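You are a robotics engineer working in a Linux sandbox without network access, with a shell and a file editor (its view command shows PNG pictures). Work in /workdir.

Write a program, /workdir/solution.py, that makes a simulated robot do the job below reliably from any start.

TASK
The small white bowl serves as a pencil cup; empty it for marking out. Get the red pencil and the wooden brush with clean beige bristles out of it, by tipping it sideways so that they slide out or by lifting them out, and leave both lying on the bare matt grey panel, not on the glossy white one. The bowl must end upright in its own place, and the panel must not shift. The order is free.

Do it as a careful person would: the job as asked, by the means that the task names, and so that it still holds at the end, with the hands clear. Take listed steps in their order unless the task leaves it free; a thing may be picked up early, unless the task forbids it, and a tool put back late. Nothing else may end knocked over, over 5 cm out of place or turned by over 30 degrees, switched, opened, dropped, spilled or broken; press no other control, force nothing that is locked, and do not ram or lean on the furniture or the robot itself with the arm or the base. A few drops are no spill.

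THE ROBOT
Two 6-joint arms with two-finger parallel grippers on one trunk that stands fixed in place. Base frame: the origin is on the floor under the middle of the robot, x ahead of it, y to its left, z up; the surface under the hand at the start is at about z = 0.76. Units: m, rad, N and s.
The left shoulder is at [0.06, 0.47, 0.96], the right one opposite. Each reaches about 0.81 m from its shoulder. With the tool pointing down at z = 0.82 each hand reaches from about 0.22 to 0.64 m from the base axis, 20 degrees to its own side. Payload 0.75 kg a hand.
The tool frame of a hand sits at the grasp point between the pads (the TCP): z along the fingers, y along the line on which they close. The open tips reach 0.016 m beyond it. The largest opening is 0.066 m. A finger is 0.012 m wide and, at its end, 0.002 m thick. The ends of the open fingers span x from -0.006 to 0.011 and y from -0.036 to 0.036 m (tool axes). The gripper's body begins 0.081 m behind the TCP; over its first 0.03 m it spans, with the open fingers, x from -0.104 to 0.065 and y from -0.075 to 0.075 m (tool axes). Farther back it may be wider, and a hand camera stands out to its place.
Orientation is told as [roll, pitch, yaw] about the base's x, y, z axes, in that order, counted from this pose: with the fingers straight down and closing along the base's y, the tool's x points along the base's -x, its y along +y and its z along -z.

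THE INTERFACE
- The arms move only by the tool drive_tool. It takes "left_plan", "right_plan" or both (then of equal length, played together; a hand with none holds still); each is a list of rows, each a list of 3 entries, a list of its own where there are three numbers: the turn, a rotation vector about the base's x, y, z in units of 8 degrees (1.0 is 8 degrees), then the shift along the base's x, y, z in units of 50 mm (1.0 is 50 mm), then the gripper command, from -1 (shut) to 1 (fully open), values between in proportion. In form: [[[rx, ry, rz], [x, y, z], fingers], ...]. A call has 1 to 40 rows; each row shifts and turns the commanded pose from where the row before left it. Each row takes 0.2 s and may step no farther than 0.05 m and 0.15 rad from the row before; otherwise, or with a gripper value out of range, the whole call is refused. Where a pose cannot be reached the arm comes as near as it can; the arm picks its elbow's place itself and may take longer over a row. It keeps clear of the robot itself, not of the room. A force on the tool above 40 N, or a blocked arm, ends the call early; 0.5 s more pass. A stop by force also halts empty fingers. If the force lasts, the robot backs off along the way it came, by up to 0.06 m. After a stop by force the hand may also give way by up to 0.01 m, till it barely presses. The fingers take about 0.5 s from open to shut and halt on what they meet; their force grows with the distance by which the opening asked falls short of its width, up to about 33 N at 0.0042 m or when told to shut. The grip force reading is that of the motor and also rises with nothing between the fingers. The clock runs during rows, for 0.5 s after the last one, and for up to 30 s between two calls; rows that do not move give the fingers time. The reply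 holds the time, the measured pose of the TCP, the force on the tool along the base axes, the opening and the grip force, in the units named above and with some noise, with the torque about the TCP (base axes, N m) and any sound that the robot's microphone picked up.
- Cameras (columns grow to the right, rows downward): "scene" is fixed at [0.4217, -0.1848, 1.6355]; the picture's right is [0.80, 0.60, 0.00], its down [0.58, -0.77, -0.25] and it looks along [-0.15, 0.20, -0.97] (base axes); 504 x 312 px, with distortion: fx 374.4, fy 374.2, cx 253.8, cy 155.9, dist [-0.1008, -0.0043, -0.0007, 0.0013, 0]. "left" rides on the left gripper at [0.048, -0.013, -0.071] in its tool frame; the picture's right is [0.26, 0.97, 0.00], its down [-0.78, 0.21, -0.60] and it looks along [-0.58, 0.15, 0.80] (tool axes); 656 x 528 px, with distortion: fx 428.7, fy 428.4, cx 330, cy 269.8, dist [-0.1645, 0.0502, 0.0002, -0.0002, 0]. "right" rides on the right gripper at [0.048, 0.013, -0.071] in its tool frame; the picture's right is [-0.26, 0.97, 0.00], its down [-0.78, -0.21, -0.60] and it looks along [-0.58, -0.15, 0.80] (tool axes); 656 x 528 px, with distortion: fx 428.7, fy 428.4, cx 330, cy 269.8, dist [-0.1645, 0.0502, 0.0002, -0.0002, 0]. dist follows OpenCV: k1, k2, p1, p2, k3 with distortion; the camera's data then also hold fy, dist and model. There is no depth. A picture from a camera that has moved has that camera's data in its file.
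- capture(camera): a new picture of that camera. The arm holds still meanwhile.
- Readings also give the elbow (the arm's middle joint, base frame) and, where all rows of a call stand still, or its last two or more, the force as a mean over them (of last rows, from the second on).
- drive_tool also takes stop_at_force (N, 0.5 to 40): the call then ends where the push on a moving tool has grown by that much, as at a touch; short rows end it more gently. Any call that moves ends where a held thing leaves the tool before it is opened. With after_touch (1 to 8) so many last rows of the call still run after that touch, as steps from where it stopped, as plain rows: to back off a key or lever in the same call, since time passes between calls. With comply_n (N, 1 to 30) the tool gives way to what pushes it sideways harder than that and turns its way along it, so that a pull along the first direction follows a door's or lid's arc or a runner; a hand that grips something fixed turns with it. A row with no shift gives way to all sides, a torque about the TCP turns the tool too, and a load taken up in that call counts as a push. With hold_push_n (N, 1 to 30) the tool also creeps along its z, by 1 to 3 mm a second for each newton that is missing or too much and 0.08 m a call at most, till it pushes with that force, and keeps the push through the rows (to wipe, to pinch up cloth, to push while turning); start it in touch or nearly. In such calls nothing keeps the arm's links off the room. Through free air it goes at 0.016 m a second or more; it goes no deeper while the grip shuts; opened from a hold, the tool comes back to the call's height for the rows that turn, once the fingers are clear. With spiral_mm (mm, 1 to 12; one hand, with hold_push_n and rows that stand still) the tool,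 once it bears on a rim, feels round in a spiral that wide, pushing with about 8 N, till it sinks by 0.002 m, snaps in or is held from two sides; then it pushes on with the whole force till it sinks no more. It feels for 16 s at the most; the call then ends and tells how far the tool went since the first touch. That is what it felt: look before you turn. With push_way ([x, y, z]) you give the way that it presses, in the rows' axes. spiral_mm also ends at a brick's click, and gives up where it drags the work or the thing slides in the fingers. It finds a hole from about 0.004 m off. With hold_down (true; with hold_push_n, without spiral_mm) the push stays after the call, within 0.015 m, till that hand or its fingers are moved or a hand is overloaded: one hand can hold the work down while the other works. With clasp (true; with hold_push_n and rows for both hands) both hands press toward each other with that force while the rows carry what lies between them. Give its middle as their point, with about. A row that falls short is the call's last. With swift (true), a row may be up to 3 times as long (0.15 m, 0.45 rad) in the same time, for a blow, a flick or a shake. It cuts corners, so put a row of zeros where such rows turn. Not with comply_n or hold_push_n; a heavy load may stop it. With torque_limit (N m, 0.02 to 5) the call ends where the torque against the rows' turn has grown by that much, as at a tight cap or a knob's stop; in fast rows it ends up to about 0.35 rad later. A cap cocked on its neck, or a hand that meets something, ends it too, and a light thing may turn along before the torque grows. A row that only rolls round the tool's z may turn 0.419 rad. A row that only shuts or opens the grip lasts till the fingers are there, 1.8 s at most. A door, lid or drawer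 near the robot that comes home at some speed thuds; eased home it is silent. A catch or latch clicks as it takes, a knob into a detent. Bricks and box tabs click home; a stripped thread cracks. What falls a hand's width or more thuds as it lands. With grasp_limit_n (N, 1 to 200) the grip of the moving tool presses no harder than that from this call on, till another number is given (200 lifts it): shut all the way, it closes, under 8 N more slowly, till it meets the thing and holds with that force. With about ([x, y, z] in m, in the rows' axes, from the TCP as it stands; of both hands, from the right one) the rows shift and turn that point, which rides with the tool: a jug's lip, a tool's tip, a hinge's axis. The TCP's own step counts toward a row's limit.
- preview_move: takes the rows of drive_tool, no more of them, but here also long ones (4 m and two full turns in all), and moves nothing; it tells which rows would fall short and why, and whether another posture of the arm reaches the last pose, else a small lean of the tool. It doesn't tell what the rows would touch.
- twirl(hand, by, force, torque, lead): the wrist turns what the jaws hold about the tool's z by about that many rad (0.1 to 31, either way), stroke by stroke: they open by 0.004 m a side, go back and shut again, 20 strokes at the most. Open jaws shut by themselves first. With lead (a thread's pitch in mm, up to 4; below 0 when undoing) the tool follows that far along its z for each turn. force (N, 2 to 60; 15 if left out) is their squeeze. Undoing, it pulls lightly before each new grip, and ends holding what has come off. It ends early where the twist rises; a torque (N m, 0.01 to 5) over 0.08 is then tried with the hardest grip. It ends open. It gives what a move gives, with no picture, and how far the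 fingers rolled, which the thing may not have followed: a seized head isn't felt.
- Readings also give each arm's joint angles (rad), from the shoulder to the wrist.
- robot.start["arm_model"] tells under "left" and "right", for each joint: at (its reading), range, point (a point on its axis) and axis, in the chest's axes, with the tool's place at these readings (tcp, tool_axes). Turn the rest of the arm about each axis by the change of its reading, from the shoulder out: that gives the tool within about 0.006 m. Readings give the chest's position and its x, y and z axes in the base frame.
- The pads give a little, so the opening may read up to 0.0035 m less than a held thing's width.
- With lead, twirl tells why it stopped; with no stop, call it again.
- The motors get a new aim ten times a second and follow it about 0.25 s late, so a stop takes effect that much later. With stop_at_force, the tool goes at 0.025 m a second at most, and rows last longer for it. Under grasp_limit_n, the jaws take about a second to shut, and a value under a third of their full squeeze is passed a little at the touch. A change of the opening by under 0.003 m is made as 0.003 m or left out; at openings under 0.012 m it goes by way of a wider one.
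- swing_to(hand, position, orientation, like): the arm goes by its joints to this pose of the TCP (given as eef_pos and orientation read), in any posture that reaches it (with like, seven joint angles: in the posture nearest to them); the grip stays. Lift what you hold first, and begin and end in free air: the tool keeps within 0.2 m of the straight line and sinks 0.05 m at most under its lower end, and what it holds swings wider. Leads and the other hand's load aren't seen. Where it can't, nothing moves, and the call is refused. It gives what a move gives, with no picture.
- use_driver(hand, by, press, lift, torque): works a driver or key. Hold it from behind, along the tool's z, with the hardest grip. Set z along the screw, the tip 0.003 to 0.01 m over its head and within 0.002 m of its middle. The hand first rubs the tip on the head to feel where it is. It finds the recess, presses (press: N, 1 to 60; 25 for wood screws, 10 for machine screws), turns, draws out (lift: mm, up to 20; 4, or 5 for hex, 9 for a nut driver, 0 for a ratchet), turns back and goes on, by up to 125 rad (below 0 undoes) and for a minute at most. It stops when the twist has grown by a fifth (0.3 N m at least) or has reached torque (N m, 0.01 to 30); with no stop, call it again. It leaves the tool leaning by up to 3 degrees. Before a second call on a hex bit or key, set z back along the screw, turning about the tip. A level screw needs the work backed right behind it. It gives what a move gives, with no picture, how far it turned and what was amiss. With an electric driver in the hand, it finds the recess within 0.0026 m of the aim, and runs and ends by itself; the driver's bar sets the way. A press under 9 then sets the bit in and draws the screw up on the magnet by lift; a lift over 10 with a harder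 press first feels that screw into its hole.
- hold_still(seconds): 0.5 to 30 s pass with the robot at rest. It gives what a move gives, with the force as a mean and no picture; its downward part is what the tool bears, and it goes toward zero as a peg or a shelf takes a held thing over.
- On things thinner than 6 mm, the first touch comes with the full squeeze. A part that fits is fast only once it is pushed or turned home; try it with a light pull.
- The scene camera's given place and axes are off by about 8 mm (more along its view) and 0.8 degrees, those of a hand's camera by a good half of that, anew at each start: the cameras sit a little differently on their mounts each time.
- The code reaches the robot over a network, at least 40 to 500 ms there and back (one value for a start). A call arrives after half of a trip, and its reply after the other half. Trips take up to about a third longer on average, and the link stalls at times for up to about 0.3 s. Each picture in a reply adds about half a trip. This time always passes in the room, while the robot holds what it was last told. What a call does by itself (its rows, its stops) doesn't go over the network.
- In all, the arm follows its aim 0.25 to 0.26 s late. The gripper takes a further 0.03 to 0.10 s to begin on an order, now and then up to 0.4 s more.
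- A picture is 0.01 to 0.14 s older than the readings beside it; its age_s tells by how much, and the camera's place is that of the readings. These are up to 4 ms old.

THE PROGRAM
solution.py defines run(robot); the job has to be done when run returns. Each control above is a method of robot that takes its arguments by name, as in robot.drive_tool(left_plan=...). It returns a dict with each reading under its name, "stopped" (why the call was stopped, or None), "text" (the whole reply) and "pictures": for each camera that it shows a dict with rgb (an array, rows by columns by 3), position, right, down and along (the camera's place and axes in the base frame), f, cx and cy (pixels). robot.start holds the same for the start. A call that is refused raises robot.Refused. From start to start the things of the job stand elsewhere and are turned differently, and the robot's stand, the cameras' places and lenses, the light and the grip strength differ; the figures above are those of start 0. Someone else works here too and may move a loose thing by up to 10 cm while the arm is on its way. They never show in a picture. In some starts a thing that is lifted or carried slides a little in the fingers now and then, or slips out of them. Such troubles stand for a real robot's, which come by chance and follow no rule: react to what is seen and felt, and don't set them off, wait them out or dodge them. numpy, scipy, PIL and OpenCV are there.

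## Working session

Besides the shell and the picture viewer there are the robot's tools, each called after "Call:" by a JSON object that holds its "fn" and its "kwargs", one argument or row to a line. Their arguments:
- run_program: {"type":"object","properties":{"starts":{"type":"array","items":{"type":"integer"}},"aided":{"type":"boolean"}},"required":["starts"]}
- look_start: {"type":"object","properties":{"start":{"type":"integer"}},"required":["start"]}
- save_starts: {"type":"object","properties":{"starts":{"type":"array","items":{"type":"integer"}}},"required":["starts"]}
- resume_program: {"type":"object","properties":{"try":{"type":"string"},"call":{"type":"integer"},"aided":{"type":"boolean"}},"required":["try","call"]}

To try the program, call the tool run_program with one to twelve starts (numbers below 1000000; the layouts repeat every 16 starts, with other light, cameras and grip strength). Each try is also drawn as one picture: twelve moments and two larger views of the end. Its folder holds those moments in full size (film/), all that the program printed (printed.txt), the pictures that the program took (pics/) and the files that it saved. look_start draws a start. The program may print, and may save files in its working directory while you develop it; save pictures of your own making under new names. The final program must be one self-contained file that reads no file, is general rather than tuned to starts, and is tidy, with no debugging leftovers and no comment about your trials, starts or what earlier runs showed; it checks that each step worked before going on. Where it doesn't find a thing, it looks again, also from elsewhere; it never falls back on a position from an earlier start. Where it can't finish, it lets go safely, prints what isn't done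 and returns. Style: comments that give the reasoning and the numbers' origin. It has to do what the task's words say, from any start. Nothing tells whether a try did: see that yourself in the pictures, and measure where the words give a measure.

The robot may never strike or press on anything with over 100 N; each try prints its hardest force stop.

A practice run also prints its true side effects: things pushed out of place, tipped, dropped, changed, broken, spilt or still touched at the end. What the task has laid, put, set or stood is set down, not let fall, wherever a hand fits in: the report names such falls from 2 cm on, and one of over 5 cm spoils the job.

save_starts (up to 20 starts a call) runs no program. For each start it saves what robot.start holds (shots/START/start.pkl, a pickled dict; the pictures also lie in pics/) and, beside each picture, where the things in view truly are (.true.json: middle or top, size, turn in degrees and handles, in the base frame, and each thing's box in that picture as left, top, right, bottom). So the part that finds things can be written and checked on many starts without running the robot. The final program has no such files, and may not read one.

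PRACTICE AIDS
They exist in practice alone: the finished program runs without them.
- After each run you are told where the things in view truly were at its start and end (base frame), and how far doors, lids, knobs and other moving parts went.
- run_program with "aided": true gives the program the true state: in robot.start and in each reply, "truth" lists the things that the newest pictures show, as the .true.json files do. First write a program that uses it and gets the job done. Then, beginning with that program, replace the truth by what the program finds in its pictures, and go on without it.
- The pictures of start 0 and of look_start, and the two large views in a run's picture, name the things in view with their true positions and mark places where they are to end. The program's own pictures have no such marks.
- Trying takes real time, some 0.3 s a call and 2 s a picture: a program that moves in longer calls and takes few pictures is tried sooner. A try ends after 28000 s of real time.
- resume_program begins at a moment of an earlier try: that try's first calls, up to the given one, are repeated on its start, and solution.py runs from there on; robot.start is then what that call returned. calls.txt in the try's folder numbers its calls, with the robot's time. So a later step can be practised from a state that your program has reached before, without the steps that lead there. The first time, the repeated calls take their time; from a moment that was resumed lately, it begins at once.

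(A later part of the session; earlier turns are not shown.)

```bash
cd /workdir && cat src/c_arm.py
```

```text
# ---------------------------------------------------------------------------- moving

JOINTS = [0, 1, 3, 4, 5, 6]  # the third of the seven readings is a fixed joint
# A joint rests off its command by its sag under the arm's weight, and trails it by its friction
# in the way that it last turned. At the shoulder a reversal makes 0.045 rad, or 2 cm at the hand.
SAG = np.array([0.0, 0.0275, 0.006, 0.001, 0.001, -0.001])
FRICTION = np.array([0.0025, 0.0225, 0.007, 0.003, 0.003, 0.005])


class Arm:
    """One arm with its gripper and camera.

    Poses given to and taken from it are true ones as far as is known: `error` holds the shift and
    the turn about the TCP by which the hand lies off its readings, as found from the panel.
    """

    def __init__(self, robot, side):
        self.robot, self.side = robot, side
        start = robot.start
        model, chest = start["arm_model"][side], np.array(start["chest position"])
        self.zero = np.array(model["at"])[JOINTS]
        self.limits = np.array(model["range"])[JOINTS]
        self.pivots = np.array(model["point"])[JOINTS] + chest
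        self.hinges = unit(np.array(model["axis"])[JOINTS])
        self.zero_tcp = np.array(model["tcp"]) + chest
        self.zero_axes = Rotation.from_matrix(np.array(model["tool_axes"]).T).as_matrix()
        self.shoulder, elbow, wrist = self.pivots[[1, 2, 4]]
        self.links = np.linalg.norm([elbow - self.shoulder, wrist - elbow, self.zero_tcp - wrist], axis=1)
        # The elbow stays bent by 0.45 rad: a straighter arm no longer follows small steps.
        self.span = self.links[:2].sum() * np.cos(0.45 / 2)

        self.error, self.levelled = np.zeros(6), False
        self.opening = FULL_OPENING
        self.read(start)
        self.command = self.read_tcp, self.read_axes
        self.in_step = False  # is the robot's own command known exactly?
        self.sag, self.way = SAG, np.ones(6)

        camera = Picture(start["pictures"][side])
        self.mount = (camera.place - self.read_tcp) @ self.read_axes
        self.mount_axes = self.read_axes.T @ camera.axes
        self.mount_shift = np.zeros(3)
        self.finger_mask = camera.hidden

    def read(self, reply):
        self.joints = np.array(reply[self.side + "_joint angles"])[JOINTS]
        self.read_tcp = np.array(reply[self.side + "_eef_pos"])
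        self.read_axes = Rotation.from_euler("xyz", reply[self.side + "_orientation"]).as_matrix() @ FINGERS_DOWN
        self.grip_width = reply[self.side + "_grip_width"]
        self.lift = reply[self.side + "_force"][2]

    @property
    def tcp(self):
        return self.read_tcp + self.error[:3]

    @property
    def axes(self):
        return turn(self.error[3:]) @ self.read_axes

    @property
    def holding(self):
        """Shut fingers read 4 mm or more on the pencil, and next to nothing when empty."""
        return self.opening == 0 and self.grip_width > 0.0025

    def forward(self, joints):
        """TCP, tool axes and Jacobian at these joint angles."""
        rotation, shift, hinges, pivots = np.eye(3), np.zeros(3), [], []
        for hinge, pivot, angle in zip(self.hinges, self.pivots, joints - self.zero):
            hinges.append(rotation @ hinge)
            pivots.append(rotation @ pivot + shift)
            step = turn(hinge * angle)
            rotation, shift = rotation @ step, shift + rotation @ (pivot - step @ pivot)
        tcp = rotation @ self.zero_tcp + shift
        return tcp, rotation @ self.zero_axes, np.hstack([np.cross(hinges, tcp - pivots), hinges]).T

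    def inverse(self, tcp, axes, joints):
        """Joint angles for a pose, in the posture of the given ones."""
        for _ in range(60):
            at, turned, jacobian = self.forward(joints)
            miss = np.r_[tcp - at, turn_vector(axes @ turned.T)]
            if np.abs(miss).max() < 2e-5:
                return joints
            step = np.linalg.solve(jacobian.T @ jacobian + 1e-5 * np.eye(6), jacobian.T @ miss)
            joints = np.clip(joints + step / max(1.0, np.abs(step).max() / 0.2), *self.limits.T)
        raise Setback(f"the {self.side} arm cannot reach {np.round(tcp, 2)}")

    def as_read(self, tcp, axes):
        return tcp - self.error[:3], turn(-self.error[3:]) @ axes

    def wrist(self, tcp, axes):
        """The wrist's place, from the shoulder, for one pose or many."""
        tcp, axes = self.as_read(tcp, axes)
        return tcp - self.links[2] * axes[..., 2] - self.shoulder

    def twist(self, tcp, axes):
        """Splits a pose's turn into the fingers' lean from the vertical and the roll about them,
        counted from the arm's own direction, as the last joint counts it."""
        wrist = self.wrist(tcp, axes)
        x, z = axes[..., 0], axes[..., 2]
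        upright_x = x - (z - UP) * (-x[..., 2:] / (1 - z[..., 2:]))
        roll = wrap(np.arctan2(-upright_x[..., 1], -upright_x[..., 0]) - np.arctan2(wrist[..., 1], wrist[..., 0]))
        return z[..., :2], roll

    def reaches(self, tcp, axes, spare=0.0):
        """Whether the arm takes these poses well: not stretched, folded or near a singular wrist."""
        wrist = self.wrist(tcp, axes)
        distance = np.linalg.norm(wrist, axis=-1)
        slope = np.arcsin(wrist[..., 2] / distance) - np.arccos(np.minimum(distance / self.links[:2].sum(), 1))
        forearm = unit(wrist * [1, 1, 0]) * np.cos(slope)[..., None] + UP * np.sin(slope)[..., None]
        bend = (forearm * axes[..., 2]).sum(axis=-1)
        return ((0.27 < distance) & (distance < self.span - spare) & (-0.4 < bend) & (bend < 0.88)
                & (np.abs(self.twist(tcp, axes)[1]) < 2.6))

    def within_reach(self, tcp, axes):
        """The TCP, drawn level toward the shoulder as far as the arm's length demands."""
        wrist = self.wrist(tcp, axes)
        excess = np.linalg.norm(wrist[:2]) - np.sqrt(max(self.span ** 2 - wrist[2] ** 2, 0.0))
        return tcp - max(excess, 0.0) * unit(wrist * [1, 1, 0])

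    def path(self, start, goal, pace):
        """Poses along a straight line. The hand turns the way round that its last joint allows."""
        (lean0, roll0), (lean1, roll1) = self.twist(*start), self.twist(*goal)
        yaw0, yaw1 = (roll + np.arctan2(*self.wrist(*pose)[1::-1]) for roll, pose in ((roll0, start), (roll1, goal)))
        angle = abs(yaw1 - yaw0) + np.linalg.norm(lean1 - lean0)
        count = int(max(np.linalg.norm(goal[0] - start[0]) / pace, angle / (5 * pace))) + 1
        for share in np.arange(1, count + 1) / count:
            lean = lean0 + share * (lean1 - lean0)
            tilt = turn(np.array([lean[1], -lean[0], 0.0]) / np.sinc(np.arcsin(np.linalg.norm(lean)) / np.pi))
            yaw = yaw0 + share * (yaw1 - yaw0)
            yield start[0] + share * (goal[0] - start[0]), tilt @ turn(yaw * UP) @ FINGERS_DOWN

    def move(self, *poses, pace=0.022, fine=False):
        """Goes through the poses, by `pace` per row, with each joint's sag and friction added to the
        command. A fine move is a short one, for which the sag just measured still holds."""
        rows, joints, before = [], self.joints, self.joints
        sag, way, command = self.sag if fine else SAG, self.way, self.command
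        for start, goal in zip(((self.tcp, self.axes),) + poses, poses):
            for pose in self.path(start, goal, pace):
                stations = [joints, self.inverse(*self.as_read(*pose), joints)]
                joints = stations[1]
                turning = np.abs(joints - before) > 0.003  # less is within the encoders' steps
                shoulder, way = way[1], np.where(turning, np.sign(joints - before), way)
                before = np.where(turning, joints, before)
                # The shoulder takes up its slack in a row of its own, or the other joints would run ahead.
                for station in stations[int(way[1] == shoulder):]:
                    aim = self.forward(station - sag + way * FRICTION)[:2]
                    rows += self.rows(command, aim)
                    command = aim
        self.drive(rows + 2 * fine * self.rows(command, command))
        self.command, self.way, self.sag = command, way, sag + self.joints - joints

    def approach(self, tcp, axes, direction, stops, feel=False):
        """Comes down to a pose along a direction, halting at these distances before it. Each leg makes
        up for what the last one left over. The shoulder does not reverse, as that would spoil it;
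        the hand rather leans a trifle: a degree counts as a millimetre.
        With `feel` it ends early if the fingertips meet a top, instead of pressing on it."""
        weights = np.array([1.0, 1.0, 1.0, 0.06, 0.06, 0.06])
        for distance in stops:
            goal, goal_axes = self.as_read(tcp - distance * direction, axes)
            joints, lift = self.joints, self.lift
            for _ in range(3):
                at, turned, jacobian = self.forward(joints)
                miss = np.r_[goal - at, turn_vector(goal_axes @ turned.T)] + jacobian @ (joints - self.joints)
                joints = self.joints + lsq_linear(np.vstack([jacobian * weights[:, None], 0.005 * np.eye(6)]),
                                                  np.r_[miss * weights, np.zeros(6)], ([-1, 0, -1, -1, -1, -1], 1)).x
            at, turned, _ = self.forward(joints)
            self.move((at + self.error[:3], turn(self.error[3:]) @ turned), pace=0.008, fine=True)
            # Once the arm is going down, friction alone leaves it under 2 mm short and the upward force within 2 N.
            if feel and distance < stops[0] and (goal - self.read_tcp) @ direction > 0.002 and self.lift > lift + 2:
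                note("felt", distance, (goal - self.read_tcp) @ direction, self.lift - lift)
                break

    def rows(self, start, goal):
        rotation, shift = turn_vector(goal[1] @ start[1].T), goal[0] - start[0]
        count = int(max(np.linalg.norm(rotation) / 0.145, np.linalg.norm(shift) / 0.048)) + 1
        return [[(rotation / count / np.radians(8)).tolist(), (shift / count / 0.05).tolist(),
                 2 * self.opening / FULL_OPENING - 1]] * count

    def drive(self, rows):
        for first in range(0, len(rows), 40):
            reply = self.robot.drive_tool(**{self.side + "_plan": rows[first:first + 40]})
            self.read(reply)
            if reply["stopped"]:
                # A stop leaves the command about where the hand is.
                self.command, self.in_step = (self.read_tcp, self.read_axes), False
                self.sag = self.way * FRICTION
                raise Setback(f"the {self.side} arm stopped: {reply['stopped']}")

    def grip(self, opening):
        self.opening = opening
        self.drive(self.rows(self.command, self.command))

    def park(self):
        """Ahead of its own shoulder and high up, the hand is clear of the work and of the scene camera's
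        view. Rows only add to a command that is not told; a swing to the same place makes it known."""
        place = self.shoulder + [0.25, 0.0, 0.04]
        if np.linalg.norm(self.read_tcp - place) > 0.04 or self.opening < FULL_OPENING:
            self.opening = FULL_OPENING
            self.move((place + self.error[:3], turn(self.error[3:]) @ FINGERS_DOWN), pace=0.03)
        if not self.in_step:
            reply = self.robot.swing_to(hand=self.side, position=place.tolist(), orientation=[0.0, 0.0, 0.0],
                                        like=np.insert(self.joints, 2, 0.0).tolist())
            self.read(reply)
            self.command, self.in_step = (place, FINGERS_DOWN), not reply["stopped"]

    def rise(self, height):
        if self.tcp[2] < height:
            self.move((self.within_reach(np.r_[self.tcp[:2], height], self.axes), self.axes))

    def sink_and_open(self):
        """Lets go of a thing without a plan: straight down, till it touches or is just over the panel's height.
        Friction alone changes the force reading by 15 N or more as the arm sets off, hence the high stop."""
        low = np.r_[self.command[0][:2], PANEL_Z + TIP_REACH + 0.015], self.command[1]
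        reply = self.robot.drive_tool(**{self.side + "_plan": self.rows(self.command, low)}, stop_at_force=25)
        self.read(reply)
        self.command, self.in_step = (self.read_tcp, self.read_axes), False
        self.grip(self.grip_width + 0.01)

    def look(self):
        """A picture from the wide open hand, with the best estimate of the camera's true pose."""
        picture = Picture(self.robot.capture(camera=self.side)["pictures"][self.side])
        self.read_axes = picture.axes @ self.mount_axes.T
        self.read_tcp = picture.place - self.read_axes @ self.mount
        # Only the fingers are dark in every picture; shadows and dark things behind them drop out.
        self.finger_mask = self.finger_mask & picture.hidden
        picture.hidden &= ndimage.binary_dilation(self.finger_mask, iterations=8)
        self.align_camera(picture)
        picture.tcp = self.tcp
        picture.place = self.tcp + self.axes @ (self.mount + self.mount_shift)
        picture.axes = self.axes @ self.mount_axes
        return picture

    def align_camera(self, picture):
        """The camera sits up to a centimetre off its given place. The two fingertips' corners are
        known points of the hand, so their pixels tell by how much."""
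        corners = np.array([[TIP_HALF_WIDTH, side * FULL_OPENING / 2, TIP_REACH] for side in (-1, 1)])

        def pixels(points, shift=0.0):
            return picture.project(self.read_tcp + (points - shift) @ self.read_axes.T)

        rows, columns = np.nonzero(ndimage.binary_opening(self.finger_mask, iterations=2))
        dark, seen = np.c_[columns, rows], []
        for corner in corners:
            expected = pixels(corner)
            outward = unit(pixels(corner + [0.001, -0.001 * np.sign(corner[1]), 0.0]) - expected)
            near = dark[np.linalg.norm(dark - expected, axis=1) < 90]
            if len(near) < 100:
                return
            seen.append(near[np.argsort(near @ outward)[-3:]].mean(axis=0) + 1.5 * outward)
        fit = least_squares(lambda shift: (pixels(corners, shift) - seen).ravel(), np.zeros(3), x_scale=0.01)
        if np.abs(fit.fun).max() < 5 and np.linalg.norm(fit.x) < 0.025:
            self.mount_shift = fit.x


# ---------------------------------------------------------------------------- measuring

def shifted_rays(picture, rays, error):
    """A hand camera's place and rays if the hand lay off by `error` (shift, turn about the TCP)."""
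    rotation = turn(error[3:])
    return picture.tcp + error[:3] + rotation @ (picture.place - picture.tcp), rays @ rotation.T


def measure_panel(arm, picture, guess):
    """Fits the panel to its edges in a hand's picture, or returns None. As the panel is level and its
    size known, the edges also tell the hand's true height and lean, which go into arm.error."""
    found = find_panel(picture, guess)
    if found is None:
        return None
    # The unknowns' likely sizes: the panel's shift and yaw, then the hand's height and lean.
    # Readings are off by millimetres and degrees at first, and then drift a little with posture.
    sizes = np.r_[0.01, 0.01, 0.06, [0.002, 0.012, 0.012] if arm.levelled else [0.006, 0.06, 0.06]]

    def unpack(x):
        return Panel(found.middle + [x[0], x[1], 0.0], found.yaw + x[2]), np.r_[0.0, 0.0, x[3:], 0.0]

    def misses(x, rays):
        panel, error = unpack(x)
        place, rays = shifted_rays(picture, rays, error)
        ranges = (PANEL_Z - place[2]) / rays[:, 2]
        return panel.margin(place + rays * ranges[:, None]) / ranges * picture.lens[0, 0]

    x, rays = np.zeros(6), panel_edge_rays(picture, found, 0.014)
    if len(rays) < 20:
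        return None
    for pixels in (10.0, 3.0, 1.0):
        # Edge points far off the outline (a thing lying across it, a shadow) lose their weight.
        x = least_squares(lambda x: np.r_[0.7 * np.arcsinh(misses(x, rays) / pixels), x / sizes], x, x_scale=0.01).x
    if (np.abs(misses(x, rays)) < 2).sum() < max(20, 0.5 * len(rays)):
        return None
    panel, error = unpack(x)
    arm.error[2] += error[2]
    arm.error[3:] = turn_vector(turn(error[3:]) @ turn(arm.error[3:]))
    return panel


def measure_stick(seen, guess):
    """Fits a stick to its sightings from several places of one hand. Depth comes from the parallax
    and from the paint's known length. The result holds for the hand as it stood at the last one.
    Returns the stick and the misfit, which is large if it has moved between the pictures."""
    kind, pictures = guess.kind, [sighting.picture for sighting in seen]
    yaw, rise = np.arctan2(guess.axis[1], guess.axis[0]), np.arcsin(guess.axis[2])
    rays = [unit(sighting.ends - sighting.picture.place) for sighting in seen]
    # The unknowns count in their likely sizes: the stick's shift, yaw and rise, the arm's yaw, and the
    # drift of the hand's error up to the next picture. That error of some 0.05 rad turns with the hand.
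    sizes = [[0.03, 0.03, 0.02, 0.2, 0.3, 0.05]]
    for this, then in zip(pictures, pictures[1:]):
        way, angle = np.linalg.norm(then.tcp - this.tcp), np.linalg.norm(turn_vector(this.axes.T @ then.axes))
        sizes.append(np.repeat([0.0003 + 0.008 * way + 0.005 * angle, 0.001 + 0.03 * way + 0.03 * angle], 3))

    def unpack(x):
        (*shift, swing, tilt, arm_yaw), *drifts = x.reshape(-1, 6) * sizes
        errors = np.cumsum([np.zeros(6)] + drifts[::-1], axis=0)[::-1]
        errors[:, :3] += np.cross(arm_yaw * UP, [picture.tcp - pictures[-1].tcp for picture in pictures])
        return Stick(kind, guess.middle + shift, heading(yaw + swing, rise + tilt)), errors

    def misses(x):
        (stick, errors), result = unpack(x), [x]
        for sighting, pair, error in zip(seen, rays, errors):
            place, pair = shifted_rays(sighting.picture, pair, error)
            gap = place - stick.middle
            for ray, whole, paint, outward in zip(pair, sighting.whole, kind.paint, (-1, 1)):
                cosine = ray @ stick.axis
                sine = np.sqrt(1 - cosine ** 2)
                beyond = (gap @ stick.axis - cosine * (gap @ ray)) / sine - paint * sine
                # Seen aslant, the paint's far end shows by its upper edge, and the handle's butt by its lower.
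                edge = 1.0 if outward * cosine > 0 else -0.5 if kind is BRUSH and outward > 0 else 0.0
                beyond -= 0.5 * kind.thickness * cosine * edge
                # The centre line is seen to 0.4 mm; an end to 2 mm, but now and then it is far off.
                beside = gap @ np.cross(ray, stick.axis) / sine
                result.append([beside / 0.0004, whole * 1.5 * np.arcsinh(beyond / 0.002)])
        return np.concatenate(result)

    fit = least_squares(misses, np.zeros(6 * len(seen)))
    # A shift along its length shows only in the last picture's two ends, so here these count in full.
    last_ends = np.abs(np.sinh(fit.fun[[-3, -1]] / 1.5))
    return unpack(fit.x)[0], max(np.sqrt(2 * fit.cost), *last_ends)
```

```bash
cd /workdir && cat src/d_plan.py
```

```text
# ---------------------------------------------------------------------------- planning

BITE = 0.0085     # the stick's axis lies this far above the fingertips: a sure hold, and little to fall
PLAY = 0.005      # between each finger and the stick, on the way in and out
FLAT_LEAN = 0.15  # costs 1 on a flat top: a finger that leans so has one corner 2 mm above the other
CLEAR_Z = 0.865   # a TCP this high clears all things; the tallest is a stick that leans on the rim (0.845)


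@dataclass(frozen=True)
class Bench:
    """What is known of the things; sticks maps each kind that was found to its place."""
    picture: Picture
    panel: Panel
    bowl: np.ndarray
    sticks: dict

    def floor(self, point):
        return PANEL_Z if self.panel.margin(point) > -0.005 else TABLE_Z

    def others(self, kind):
        return [stick for stick in self.sticks.values() if stick.kind is not kind]

    def aligned(self, panel):
        """The same bench as a camera has it that sees the panel there."""
        shift, picture = panel.middle - self.panel.middle, copy(self.picture)
        picture.place = picture.place + shift
        sticks = {kind: stick.shifted(shift) for kind, stick in self.sticks.items()}
        return Bench(picture, panel, self.bowl + shift, sticks)


@dataclass(frozen=True)
class Hold:
    """How a hand holds a stick: the stick in the tool's axes."""
    arm: Arm
    stick: Stick

    @property
    def place(self):
        """Where along the stick the fingertips are."""
        return ((TIP_REACH - BITE) * UP - self.stick.middle) @ self.stick.axis

    @property
    def opening(self):
        return self.stick.kind.width(self.place + np.array([-1, 1]) * TIP_HALF_WIDTH).max() + 2 * PLAY

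    @property
    def swing(self):
        """If the stick slides in the fingers, its longer part swings down: that part's length, and the angle to
        allow for. This grows with the weight's lever, from 35 degrees at the middle to plumb at 4 cm off it."""
        return self.stick.kind.length / 2 + abs(self.place), min(0.6 + (self.place / 0.04) ** 2, np.pi / 2)

    def pose(self, middle, axis):
        """The hand's pose that has the stick at this place; for one place or many."""
        own = self.stick.axis
        side = np.array([0.0, np.sign(own[0]), 0.0])
        axes = axes_along(axis) @ np.array([own, side, np.cross(own, side)])
        return middle - axes @ self.stick.middle, axes

    def placed(self, tcp, axes):
        """Where the stick is with the hand in this pose."""
        return Stick(self.stick.kind, tcp + axes @ self.stick.middle, axes @ self.stick.axis)


def gripper_points(opening):
    """Points on the fingers, which taper to their tips, and on the underside of the gripper's body."""
    fingers = [(x * (TIP_HALF_WIDTH + 0.15 * d), side * (opening / 2 + outer * (0.002 + 0.41 * d)), TIP_REACH - d)
               for d in (0, 0.004, 0.008, 0.013, 0.02, 0.03, 0.045, 0.06)
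               for x, side, outer in product((-1, 0, 1), (-1, 1), (0, 1))]
    body = [(x, y, -0.078) for x in np.linspace(-0.104, 0.065, 9) for y in np.linspace(-0.075, 0.075, 7)
            if abs(x) < 0.045 or abs(y) < 0.03]
    return np.array(fingers), np.array(body)


def bowl_distance(points, bowl):
    wall = np.array([np.interp(np.linspace(0, 4, 41), range(5), part) for part in BOWL_WALL]).T
    section = np.stack([np.linalg.norm((points - bowl)[..., :2], axis=-1), points[..., 2] - TABLE_Z], axis=-1)
    return cKDTree(wall).query(section)[0] - 0.003  # the wall's half thickness


def stick_distance(points, stick):
    place = np.clip((points - stick.middle) @ stick.axis, -stick.kind.length / 2, stick.kind.length / 2)
    return np.linalg.norm(points - stick.at(place), axis=-1) - stick.kind.width(place) / 2


def clearance(hold, tcp, axes, bench, opening=None, wedging=False):
    """The room that the hand has to spare in a pose; negative if it is too tight. When it is
    wedging, a finger may push the other stick aside, which just gives way, but never the bowl."""
    fingers, body = (tcp + points @ axes.T for points in gripper_points(opening or hold.opening))
    room = [bowl_distance(fingers, bench.bowl).min() - 0.004, bowl_distance(body, bench.bowl).min() - 0.012,
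            body[:, 2].min() - PANEL_Z - 0.02]
    for other in bench.others(hold.stick.kind):
        room += [stick_distance(body, other).min() - 0.012] + [stick_distance(fingers, other).min()] * (not wedging)
    return min(room)


def gap_beside(hold, tcp, axes, other):
    """The gap between the two sticks where a finger passes, and the side (the tool's y) that it is on."""
    places = np.linspace(-0.5, 0.5, 60) * other.kind.length
    x, y, z = ((other.at(places) - tcp) @ axes).T
    gaps = np.abs(y) - other.kind.width(places) / 2 - (hold.opening / 2 - PLAY)
    gaps[(np.abs(x) > TIP_HALF_WIDTH + 0.008) | (z > TIP_REACH + other.kind.thickness)] = np.inf
    return gaps.min(), np.sign(y[gaps.argmin()])


def lies_under(stick, other):
    apart = other.line(50)[:, None] - stick.line(50)
    return ((np.linalg.norm(apart[..., :2], axis=-1) < 0.008) & (apart[..., 2] > 0.004)).any()


def strain(arm, tcp, axes):
    """A cost for working in these poses: the hand had better be upright and untwisted, the arm not stretched."""
    lean = np.arccos(np.minimum(-axes[..., 2, 2], 1.0))
    stretch = ramp(np.linalg.norm(arm.wrist(tcp, axes), axis=-1), arm.span - 0.03, arm.span)
    raised = tcp + UP * np.maximum(CLEAR_Z - tcp[..., 2:], 0.03)
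    usable = arm.reaches(tcp, axes) & arm.reaches(raised, axes) & (lean < 0.66)
    return np.where(usable, (lean / 0.6) ** 2 + 0.4 * stretch + 0.06 * arm.twist(tcp, axes)[1] ** 2, np.inf)


def lies_flat(stick):
    return stick.middle[2] < PANEL_Z + 0.015 and abs(stick.axis[2]) < 0.15


def lies_on(stick, panel):
    """Wholly on the panel, to within the 3 mm that a survey can tell."""
    return lies_flat(stick) and panel.margin(stick.line()).min() > -0.003


def grasps(arm, stick, bench):
    """All ways in which the arm can take the stick, each with its cost."""
    kind, flat, others = stick.kind, lies_flat(stick), bench.others(stick.kind)
    covered = any(lies_under(stick, other) for other in others)  # lifting it would fling the other off
    bite = kind.thickness / 2 + 0.0015 if flat else BITE  # the tips just bear on the top under it
    for place, way, lean in product(np.arange(-0.060, 0.066, 0.005), (-1, 1), np.radians(np.arange(-35, 36, 5))):
        axis = np.array([way * np.cos(lean), 0.0, -way * np.sin(lean)])
        hold = Hold(arm, Stick(kind, (TIP_REACH - bite) * UP - place * axis, axis))
        tcp, axes = hold.pose(stick.middle, stick.axis)
        # Held far from its middle, a stick swings down as soon as it slides in the fingers.
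        cost = strain(arm, tcp, axes) + (place / 0.018) ** 2 + (lean / (FLAT_LEAN if flat else 0.8)) ** 2
        if not np.isfinite(cost) or (flat and abs(lean) > 0.36):
            continue
        # Where the paint ends the brush's flat ferrule begins, which would roll it onto its edge.
        cost += 5.0 * ramp(place, kind.paint[0] + 0.015, kind.paint[0])
        # At the panel's edge a single fingertip would bear on it, and drag it along as it shuts.
        cost += 3.0 * (flat and abs(bench.panel.margin(stick.at(place))) < hold.opening / 2 + 0.008)
        gap, side = min((gap_beside(hold, tcp, axes, other) for other in others), default=(np.inf, 0))
        # Where the two lie close, as after a slip, the fingertip aims at the middle of the gap.
        aside = side * np.clip(PLAY + 0.001 - gap / 2, 0, PLAY - 0.001)
        hold = replace(hold, stick=hold.stick.shifted([0.0, aside, 0.0]))
        room = clearance(hold, *hold.pose(stick.middle, stick.axis), bench, wedging=True)
        if room > 0 and gap > -0.005:
            yield float(cost + 2.0 * ramp(room, 0.005, 0.0) + 5.0 * ramp(gap, 0.011, -0.005) + 4.0 * covered), hold


def panel_spots(kind, bench, arm):
    """Places (middles, axes, costs) where the stick lies wholly on the panel and there is room for
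    both. A slant of some 25 degrees leaves the most margin, as they are nearly as long as the panel."""
    panel = bench.panel
    across, along, slant, way = np.array(list(product(
        np.arange(-0.048, 0.049, 0.004), (-0.008, 0.0, 0.008), np.radians(np.arange(-40, 41, 5)), (0, np.pi)))).T
    middles = panel.world(np.c_[across, along]) + UP * kind.thickness / 2
    yaws = panel.yaw + np.pi / 2 + slant + way
    axes = heading(yaws, 0 * yaws).T
    lines = middles[:, None] + axes[:, None] * (np.linspace(-0.5, 0.5, 9) * kind.length)[:, None]
    margin = panel.margin(lines).min(axis=1) - 0.004  # less the half width of its ends
    others = bench.others(kind)
    gaps, costs = [stick_distance(lines, other).min(axis=1) - kind.width(0.08) / 2 for other in others], 0.0
    if not any(lies_on(other, panel) for other in others):
        # The other one is still to come, and can take the mirrored place; 0.014 is the two half widths.
        gaps.append(2 * np.abs(np.cross(middles - panel.middle, axes)[:, 2]) - 0.014)
        # The first takes the far side if it can, which leaves the easier side to the second.
        costs = 0.8 * ((middles - panel.middle) @ (arm.shoulder - panel.middle) > 0)
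    gap = np.min(gaps, axis=0)
    costs = costs + 2.0 * ramp(margin, 0.012, 0.0) + 1.5 * ramp(gap, 0.030, 0.012)
    usable = (margin > 0.001) & (gap > 0.014)
    return middles[usable], axes[usable], costs[usable]


def mat_spots(kind, bench, taker):
    """Places on the bare mat, well away from all that the survey showed, from which the taking
    arm can pick the stick up again."""
    picture, points = bench.picture, grid(TABLE_Z)
    mat = (picture.greyness() < 0.5) & (np.maximum(picture.warm, picture.yellow) < 0.2) & (picture.light > -0.65)
    bare = ndimage.binary_closing(picture.sample(mat, points, 0.0) > 0.5, iterations=2)
    bare &= bench.panel.margin(points) < 0
    bare &= np.linalg.norm((points - bench.bowl)[..., :2], axis=-1) > BOWL_RADIUS
    free = ndimage.distance_transform_edt(bare) * CELL
    x, y, yaws = np.array(list(product(
        np.arange(0.24, 0.62, 0.015), np.arange(-0.30, 0.31, 0.015), np.radians(np.arange(0, 360, 15))))).T
    middles, axes = np.c_[x, y, 0 * x + TABLE_Z + kind.thickness / 2], heading(yaws, 0 * yaws).T
    lines = middles[:, None] + axes[:, None] * (np.linspace(-0.5, 0.5, 7) * kind.length)[:, None]
    cells = np.moveaxis((lines - points[0, 0])[..., :2] / CELL, -1, 0)
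    room = ndimage.map_coordinates(free, cells, order=0).min(axis=1)
    # The survey may be off by 25 mm against the hand.
    usable = room > 0.032
    middles, axes, costs = middles[usable], axes[usable], 2.0 * ramp(room[usable], 0.06, 0.03)
    tcps = middles + 0.015 * unit(middles - taker.shoulder)  # with some reach to spare
    takes = [strain(taker, tcps, axes_along(way * axes) @ turn([0, lean, 0])) + (lean / FLAT_LEAN) ** 2
             for way, lean in product((-1, 1), (-0.25, -0.12, 0.0))]
    costs = costs + np.min(takes, axis=0)
    best = np.argsort(costs)[:min(1500, np.isfinite(costs).sum())]
    return middles[best], axes[best], costs[best]


def best_spot(hold, spots, bench):
    """The cost of the best of the spots for a stick held this way, and the stick as it would lie."""
    middles, axes, costs = spots
    if len(costs):
        tcps, turns = hold.pose(middles, axes)
        costs = costs + strain(hold.arm, tcps, turns)
        for i in np.argsort(costs)[:25]:
            if np.isfinite(costs[i]) and clearance(hold, tcps[i], turns[i], bench) > 0:
                return costs[i], Stick(hold.stick.kind, middles[i], axes[i])
    return np.inf, None


@dataclass(frozen=True)
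class Plan:
    cost: float
    hold: Hold
    spot: Stick
    final: bool  # on the panel, rather than on the mat for the other hand


def repeats(hold, failed):
    """A cost for a hold that is like those that have failed, so that the next try goes another way."""
    alike = [other.stick for other in failed if other.arm is hold.arm and other.stick.kind is hold.stick.kind]
    return sum(0.6 + 0.9 * (np.linalg.norm(other.line(2) - hold.stick.line(2)) < 0.025) for other in alike)


def plan_move(stick, bench, arm, arms, failed):
    """The best way to bring a stick to the panel with this arm, or None. Neither arm reaches both the
    bowl and the panel everywhere; then one lays it on the mat, and the other, if nearer, goes on."""
    options = [(cost + repeats(hold, failed), hold) for cost, hold in grasps(arm, stick, bench)]
    options.sort(key=lambda option: option[0])
    taker = next(other for other in arms if other is not arm)
    mine, theirs = (np.linalg.norm(bench.panel.middle - each.shoulder) for each in (arm, taker))
    best = Plan(np.inf, None, None, False)
    for final, extra in ((True, 0.0), (False, 2.5)):
        if not options or options[0][0] + extra >= best.cost or (not final and mine < theirs):
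            break
        spots = panel_spots(stick.kind, bench, arm) if final else mat_spots(stick.kind, bench, taker)
        for cost, hold in options:
            if cost + extra >= best.cost:
                break
            spot_cost, spot = best_spot(hold, spots, bench)
            if cost + extra + spot_cost < best.cost:
                best = Plan(cost + extra + spot_cost, hold, spot, final)
    return best if best.hold else None
```

```bash
cd /workdir && cat src/e_job.py; cat dev/t_false.py; cat dev/build.sh dev/fbuild.sh dev/final.sh; cat dev/fault.py
```

```text
# ---------------------------------------------------------------------------- the job

ROUNDS = 20  # two moves do the job; the rest are for hand-overs, slips and things that were moved


def viewpoint(arm, target, yaw, distance, aside=0.0):
    """A pose, as upright and as near this yaw as the arm allows, from which its camera sees the
    target midway between the fingertips, or that far aside."""
    sight = unit(TIP_REACH * UP - arm.mount)
    outward = unit((target - arm.shoulder) * [1, 1, 0])
    options = product(np.radians(np.arange(-180, 180, 15)), np.radians(np.arange(-20, 41, 5)))
    for swing, lean in sorted(options, key=lambda option: abs(option[0]) + 2 * abs(option[1])):
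        axes = turn(lean * np.cross(outward, UP)) @ turn((yaw + swing) * UP) @ FINGERS_DOWN
        tcp = target - axes @ (arm.mount + distance * sight + [0.0, aside, 0.0])
        back = -axes @ sight
        tcp = tcp + back * max(CLEAR_Z + 0.015 - tcp[2], 0.0) / back[2]  # the tips stay over all things
        if arm.reaches(tcp, axes, spare=0.005):
            return tcp, axes
    raise Setback(f"the {arm.side} hand cannot look at {np.round(target, 2)}")


def yaw_of(hold, stick):
    """The hand's yaw when it holds the stick at this place."""
    axes = hold.pose(stick.middle, stick.axis)[1]
    return np.arctan2(-axes[0, 1], axes[1, 1])


def inspect_panel(arm, bench, yaw):
    """Measures the panel with this hand, which also tells how the hand truly stands."""
    panel = bench.panel
    for _ in range(1 if arm.levelled else 2):
        arm.move(viewpoint(arm, panel.middle, yaw, 0.29))
        panel = measure_panel(arm, arm.look(), panel)
        if panel is None:
            raise Setback("the hand does not see the panel where it was")
        arm.levelled = True
    note("panel", panel, arm.error)
    return bench.aligned(panel)


def inspect_sticks(arm, bench, kind, yaw):
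    """Measures the stick and what is near it. The first picture centres it between the fingers;
    two more, 6 cm apart, give its height. Returns the bench and each stick's sightings."""
    sticks, bowls = dict(bench.sticks), []
    seen = {each: [] for each, stick in sticks.items() if stick_distance(stick.line(), sticks[kind]).min() < 0.06}
    for distance, aside in ((0.24, 0.0), (0.20, -0.03), (0.20, 0.03)):
        arm.move(viewpoint(arm, sticks[kind].middle, yaw, distance, aside))
        picture = arm.look()
        for each in seen:
            sighting = sight_stick(picture, sticks[each])
            if sighting:
                seen[each].append(sighting)
                sticks[each], _ = measure_stick(seen[each], bench.sticks[each])
            elif each is kind:
                raise Setback(f"the hand does not see the {kind.name} where it was")
        bowls.append(find_bowl(picture, bench.bowl))
    bowls = [bowl for bowl in bowls if bowl is not None]
    note("bowls", bowls)
    return replace(bench, sticks=sticks, bowl=np.mean(bowls, axis=0) if bowls else bench.bowl), seen


def close_in(hold, bench, seen):
    """Measures the stick twice more with the hand turned as it will grip, since the hand's error
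    changes by up to a centimetre with its posture. Ends straight before the grasp."""
    arm, stick = hold.arm, bench.sticks[hold.stick.kind]
    tcp, axes = hold.pose(stick.middle, stick.axis)
    offsets = np.array([[0.0, 0.025 * np.sign(arm.mount[1]), -0.075], [0.0, 0.0, -0.035]])
    # The fingers stay wide open for these looks, so beside the bowl they are taken from farther back.
    while min(clearance(hold, tcp + axes @ offset, axes, bench, FULL_OPENING) for offset in offsets) < 0.002:
        offsets[:, 2] -= 0.01
    for offset in offsets:
        tcp, axes = hold.pose(stick.middle, stick.axis)
        arm.move((arm.within_reach(tcp + axes @ offset, axes), axes), pace=0.015)
        sighting = sight_stick(arm.look(), stick)
        if sighting is None:
            raise Setback(f"the {stick.kind.name} is no longer under the hand")
        seen = seen + [sighting]
        stick, misfit = measure_stick(seen, bench.sticks[stick.kind])
        note("close fit", stick, misfit, [sighting], offset)
        if misfit > 10:  # it counts in standard errors, and is about 3 for a stick at rest
            raise Setback(f"the {stick.kind.name} has moved")
    return stick


def ease_off(arm, aim):
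    """A hand that has stopped short of its aim bears on the panel, and its fingers would drag that along
    as they open or shut. The least step upward that the shoulder follows takes the load off."""
    if arm.tcp[2] > aim[2] + 0.0008:
        arm.move((arm.tcp + 0.0025 * UP, arm.axes), fine=True)
        note("eased", arm.tcp - aim)


def take(hold, stick, panel):
    """Grips the stick, and returns the hold as it turned out."""
    arm = hold.arm
    tcp, axes = hold.pose(stick.middle, stick.axis)
    arm.grip(hold.opening)
    arm.approach(tcp, axes, axes[:, 2], (0.02, 0.006, 0.0), feel=lies_flat(stick))
    note("at grasp", np.r_[(arm.tcp - tcp) @ axes, turn_vector(axes.T @ arm.axes)])
    if lies_flat(stick) and panel.margin(tcp) > -hold.opening / 2:
        ease_off(arm, tcp)
    arm.grip(0.0)
    note("grip", arm.grip_width)
    if not arm.holding:
        raise Setback(f"the fingers missed the {stick.kind.name}")
    if arm.grip_width > stick.kind.gripped + 0.003:
        arm.grip(arm.grip_width + PLAY)
        raise Setback(f"the fingers caught more than the {stick.kind.name}")
    middle = (stick.middle - arm.tcp) @ arm.axes * [1, 0, 1]  # the fingers have centred it
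    return replace(hold, stick=Stick(stick.kind, middle, unit(stick.axis @ arm.axes * [1, 0, 1])))


def carry(hold, spot):
    """Up till the stick is out of the bowl, then level and over to above the spot. It goes so high that the
    stick clears the rim by a centimetre even if it swings in the fingers and sinks by as much again.
    An end that hung into the bowl would drag that along unfelt."""
    arm = hold.arm
    stick = hold.placed(arm.tcp, arm.axes)
    lift = UP * max(RIM_Z + 0.015 - stick.line(2)[:, 2].min(), 0.0)
    lift += 0.025 * stick.axis[2] * stick.axis  # its lower end draws back from the bowl's wall
    arm.move((arm.within_reach(arm.tcp + lift, arm.axes), arm.axes), pace=0.012, fine=True)
    length, angle = hold.swing
    height = RIM_Z + 0.02 + length * np.sin(angle)
    poses = [hold.pose(np.r_[place.middle[:2], height], unit(place.axis * [1, 1, 0])) for place in (stick, spot)]
    arm.move(*[(arm.within_reach(tcp, axes), axes) for tcp, axes in poses], pace=0.018)
    if not arm.holding:
        raise Setback(f"the {stick.kind.name} has slipped out")


def lay(hold, spot, floor):
    """Sets the stick down. The fingertips stay 4 mm over the floor, or they might drag the panel."""
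    arm = hold.arm
    tcp, axes = hold.pose(spot.middle, spot.axis)
    tips = tcp + gripper_points(0.01)[0] @ axes.T
    tcp = tcp + UP * max(floor + 0.004 - tips[:, 2].min(), 0.0)
    # The hand comes down on an arc about the longer end's place. If the stick has swung, that end
    # lands first and stays put while the stick turns level, so it does not shove the panel.
    (length, angle), toward = hold.swing, -np.sign(hold.place) * spot.axis
    arc = [tcp + length * (np.sin(a) * UP + (1 - np.cos(a)) * toward) for a in np.arange(0.3, angle + 0.15, 0.3)]
    arm.move(*[(arm.within_reach(point, axes), axes) for point in arc[::-1]], pace=0.015)
    arm.approach(tcp, axes, -UP, (0.015, 0.005, 0.0))
    note("at release", arm.tcp - tcp, hold.placed(arm.tcp, arm.axes))
    if not arm.holding:
        raise Setback(f"the {spot.kind.name} has slipped out")
    ease_off(arm, tcp)
    arm.grip(hold.opening)
    arm.move((arm.within_reach(arm.tcp - 0.03 * axes[:, 2], axes), axes), pace=0.01, fine=True)


class Job:
    """Surveys the bench and moves one stick at a time, till both are seen lying on the panel."""

    def __init__(self, robot):
        self.robot = robot
        self.troubles = (Setback, robot.Refused, ValueError)  # the last is a fit that breaks down
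        self.arms = [Arm(robot, side) for side in ("left", "right")]
        self.pending = list(KINDS)
        self.scene_shift = np.zeros(3)
        self.laid = {}     # what a hand has set down on the panel, and where; not what fell there
        self.taken = None  # the last hold, and the place that its stick came from
        self.failed = []   # the planned holds that came to nothing
        self.places = []   # of the bowl and the panel, at each survey

    def park(self):
        for arm in self.arms:
            arm.rise(CLEAR_Z + 0.04)
        for arm in self.arms:
            arm.park()

    def overviews(self, likely):
        """The scene camera's picture and then, for as long as more are wanted, the hands' from above:
        first of the likely places, which the caller fills in as it finds them, then of the whole bench."""
        self.park()
        picture = Picture(self.robot.capture(camera="scene")["pictures"]["scene"])
        picture.place += self.scene_shift
        yield picture
        for arm in self.arms:
            side = np.sign(arm.shoulder[1])
            for x, y in [place[:2] for place in likely] + [(0.50, 0.20 * side), (0.32, 0.22 * side), (0.32, 0.0)]:
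                with suppress(Setback):
                    arm.move(viewpoint(arm, np.array([x, y, TABLE_Z]), 0.0, 0.36))
                    yield arm.look()
            arm.park()

    def survey(self):
        """Finds the bowl, the panel and the sticks, as far as any camera shows them."""
        first, bowl, panel, sticks, likely = None, None, None, {}, []
        for picture in self.overviews(likely):
            first, seen = first or picture, find_panel(picture)
            panel = panel or seen
            if seen and np.linalg.norm(panel.middle - seen.middle) < 0.06:
                picture.place += panel.middle - seen.middle  # brings the cameras to agree
            bowl = find_bowl(picture) if bowl is None else bowl
            if bowl is not None and panel:
                likely[:] = bowl, panel.middle
                sticks = {kind: stick for kind in KINDS
                          if (stick := sticks.get(kind) or find_stick(picture, kind, bowl, panel))}
            if len(sticks) == len(KINDS):
                break
        self.park()
        if not likely:
            raise Setback("the bowl or the grey panel is not in sight")
        note("survey", panel, bowl, *sticks.values())
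        self.places.append(np.array([bowl, panel.middle]) - self.scene_shift)
        return Bench(first, panel, bowl, sticks)

    def second_look(self, bench, kind):
        """The bench with a stick on the panel measured from close by, if the nearer hand can do that."""
        arm = min(self.arms, key=lambda arm: np.linalg.norm(bench.panel.middle - arm.shoulder))
        yaw = wrap(np.arctan2(*bench.sticks[kind].axis[1::-1]), np.pi)
        with suppress(Setback):
            bench, _ = inspect_sticks(arm, inspect_panel(arm, bench, yaw), kind, yaw)
        note("second look", bench.panel, bench.sticks[kind])
        self.park()
        return bench

    def take_stock(self):
        """Surveys the bench. A stick is done if it was set down by hand and is now seen
        on the panel, and not across the other."""
        bench = self.survey()
        for kind, stick in bench.sticks.items():
            # Glare can hide half of the paint from afar, and then a stick only seems to jut over the edge.
            if kind in self.laid and bench.panel.margin(stick.middle) > 0 and not lies_on(stick, bench.panel):
                bench = self.second_look(bench, kind)
        done = [kind for kind, stick in bench.sticks.items()
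                if kind in self.laid and lies_on(stick, bench.panel)
                and all(stick_distance(stick.line(50), other).min() > 0 for other in bench.others(kind))]
        self.pending = [kind for kind in KINDS if kind not in done]
        return bench

    def choose(self, bench, kinds, arms):
        """The best next move of one of these kinds with one of these arms."""
        plans = [plan_move(bench.sticks[kind], bench, arm, self.arms, self.failed)
                 for kind, arm in product(kinds, arms)]
        if not any(plans):
            raise Setback("what is left is out of sight, out of reach or has no room for the fingers")
        return min(filter(None, plans), key=lambda plan: plan.cost)

    def move_one(self, survey, kinds):
        """Plans a move from the survey, plans it anew from the hand's own measurements, and makes it."""
        plan = self.choose(survey, kinds, self.arms)
        note("plan", plan)
        kind, arm = plan.hold.stick.kind, plan.hold.arm
        try:
            bench = inspect_panel(arm, survey, yaw_of(plan.hold, plan.spot))
            # Later plans profit from what the hand tells of the scene camera's error, which is under 4 cm.
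            self.scene_shift = np.clip(self.scene_shift + bench.panel.middle - survey.panel.middle, -0.04, 0.04)
            bench, seen = inspect_sticks(arm, bench, kind, yaw_of(plan.hold, bench.sticks[kind]))
            measured = [each for each in kinds if len(seen.get(each, ())) == len(seen[kind])]
            plan = self.choose(bench, measured, [arm])
            note("plan", plan)
            self.follow(plan, bench, seen[plan.hold.stick.kind])
        except self.troubles:
            self.failed.append(plan.hold)
            raise

    def follow(self, plan, bench, seen):
        """Takes the stick, carries it and sets it down; each step raises a Setback if it fails."""
        stick = close_in(plan.hold, bench, seen)
        self.laid.pop(stick.kind, None)
        hold = take(plan.hold, stick, bench.panel)
        self.taken = hold, stick
        carry(hold, plan.spot)
        lay(hold, plan.spot, bench.floor(plan.spot.middle))
        if plan.final:
            self.laid[stick.kind] = plan.spot

    def let_go(self):
        """Puts back what a hand still holds after a setback, or failing that lowers it where it is."""
        for arm in self.arms:
            if arm.holding and self.taken:
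                hold, origin = self.taken
                with suppress(*self.troubles):
                    carry(hold, origin)
                    lay(hold, origin.shifted(0.004 * UP), TABLE_Z)
            if arm.holding:
                arm.sink_and_open()
        self.taken = None

    def round(self):
        """Surveys the bench, and moves one stick if any is left."""
        survey = self.take_stock()
        # One that was laid and is now covered cannot be taken, but it is still in the way.
        bench = replace(survey, sticks={**self.laid, **survey.sticks})
        # One that is done is moved again only if it leaves no room for the other.
        crowded = any(not len(panel_spots(kind, bench, self.arms[0])[0]) for kind in self.pending)
        if self.pending:
            self.move_one(bench, [kind for kind in survey.sticks if kind in self.pending or crowded])

    def run(self):
        for _ in range(ROUNDS):
            try:
                self.let_go()
                self.round()
            except self.troubles as trouble:
                print("Setback:", trouble)
                note("SETBACK", repr(trouble))
            if not self.pending:
                break
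        else:
            with suppress(*self.troubles):
                self.let_go()
                self.take_stock()
        self.report()

    def report(self):
        for kind in KINDS:
            print(f"The {kind.name} {'is NOT seen lying' if kind in self.pending else 'lies'} on the grey panel.")
        if self.places:
            for name, shift in zip(("bowl", "panel"), np.linalg.norm(self.places[-1] - self.places[0], axis=1)):
                if shift > 0.012:  # six cells of the survey's maps, well beyond their noise
                    print(f"The {name} is NOT in its place, but {shift:.2f} m from it.")


def run(robot):
    Job(robot).run()
"""All 'elsewhere' candidates in stored pictures, with what lies beside them."""
import sys, glob, json, os
os.environ['OMP_NUM_THREADS']=os.environ['OPENBLAS_NUM_THREADS']='1'
import numpy as np, cv2
from PIL import Image
from multiprocessing import Pool
sys.path.insert(0,'dev'); import final_v3 as S
def one(f):
    d=json.load(open(f[:-4]+'.json'))
    if 'scene' not in f and d['position'][2]<0.94: return []
    d['rgb']=np.array(Image.open(f).convert('RGB')); P=S.Picture(d); out=[]
    for kind in S.KINDS:
        for s in S.sightings(P,kind,S.PANEL_Z*S.UP,S.UP):
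            share=s.length/np.ptp(kind.paint); marks=[S.end_mark(e,kind) for e in (s.reversed(),s)]
            if not (0.7<share<1.25 and all(s.whole) and (kind is S.PENCIL or max(marks)>0.09)): continue
            side=np.cross(s.axis,S.UP); pts=np.linspace(*s.ends,15)+np.array([-0.017,0.017])[:,None,None]*side
            plain=(np.maximum(P.warm,P.yellow)<0.4)&(P.light>-0.9)
            v=P.sample(plain,pts,0.5).mean(axis=1)
            out.append((f,kind.name,np.round(s.ends.mean(0)[:2],2).tolist(),round(share,2),round(float(max(marks)),2),np.round(v,2).tolist()))
    return out
if __name__=='__main__':
    import pickle
    fs=[f for a in sys.argv[1:] for f in sorted(glob.glob(a+'/pics/*.png'))]
    with Pool(2) as p: res=[o for out in p.imap(one,fs,8) for o in out]
    pickle.dump(res,open('view/false.pkl','wb')); print(len(fs),len(res))
#!/bin/bash
cd /workdir
cat src/a_head.py src/b_see.py src/c_arm.py src/d_plan.py src/e_job.py dev/spy.py > solution.py
python -m py_compile solution.py
#!/bin/bash
cd /workdir; dev/build.sh; sed "s/@MODES@/$1/; s/@SEED@/${2:-0}/" dev/fault.py >> solution.py; python -m py_compile solution.py
#!/bin/bash
cd /workdir
cat src/a_head.py src/b_see.py src/c_arm.py src/d_plan.py src/e_job.py | grep -v -E '^\s*note\(' > solution.py
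python -m py_compile solution.py

# ======================= development only: own faults, to exercise the recovery
MODES = "@MODES@"
_state = dict(n=0, job=None, bench=None)
_init, _carry, _close = Job.__init__, carry, close_in
def _job_init(self, robot):
    _init(self, robot); _state['job'] = self
    _state['rng'] = np.random.default_rng(int(abs(robot.start['left_eef_pos'][0]) * 1e4) + @SEED@)
    _state['mode'] = _state['rng'].choice(list(MODES)); note('MODE', _state['mode'])
Job.__init__ = _job_init
def close_in(hold, bench, seen):
    _state['bench'] = bench
    return _close(hold, bench, seen)
def carry(hold, spot):
    _state['n'] += 1; job, rng, mode, arm, bench = _state['job'], _state['rng'], _state['mode'], hold.arm, _state['bench']
    stick = hold.placed(arm.tcp, arm.axes); others = bench.others(stick.kind)
    if mode == 'A' and _state['n'] == 1:
        _carry(hold, spot)
        d = (others[0].middle - stick.middle) * [1, 0, 0]; gap = rng.uniform(0.011, 0.014)
        job.taken = hold, job.taken[1].shifted(d - gap * unit(d))
        raise Setback('fault A')
    if mode == 'B' and _state['n'] == 1:
        share = rng.uniform(0.0, 0.8)
        axis = unit(stick.axis * [1, 1, 0] * (1 - share) + share * spot.axis + 1e-3)
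        _carry(hold, Stick(stick.kind, stick.middle + share * (spot.middle - stick.middle), axis))
        arm.grip(0.025); arm.grip(0.0); raise Setback(f'fault B {share:.2f}')
    if mode == 'C' and job.laid and 'done' not in _state:
        _state['done'] = 1
        _carry(hold, Stick(stick.kind, spot.middle + rng.uniform(0.6, 1.1) * (others[0].middle - spot.middle), turn(UP * rng.uniform(-0.35, 0.35)) @ spot.axis))
        arm.grip(0.025); arm.grip(0.0); raise Setback('fault C')
    return _carry(hold, spot)
_carry2, _find = carry, find_stick
def carry(hold, spot):
    if _state['mode'] == 'D' and 'd' not in _state:
        _state['d'] = 1
        _carry(hold, spot); _state['job'].taken = None
        raise Setback('fault D')
    return _carry2(hold, spot)
def find_stick(picture, kind, bowl, panel):
    if _state['mode'] in 'DE' and picture.tcp is None and kind is PENCIL and _state['mode'] == 'E':
        return None
    return _find(picture, kind, bowl, panel)
```

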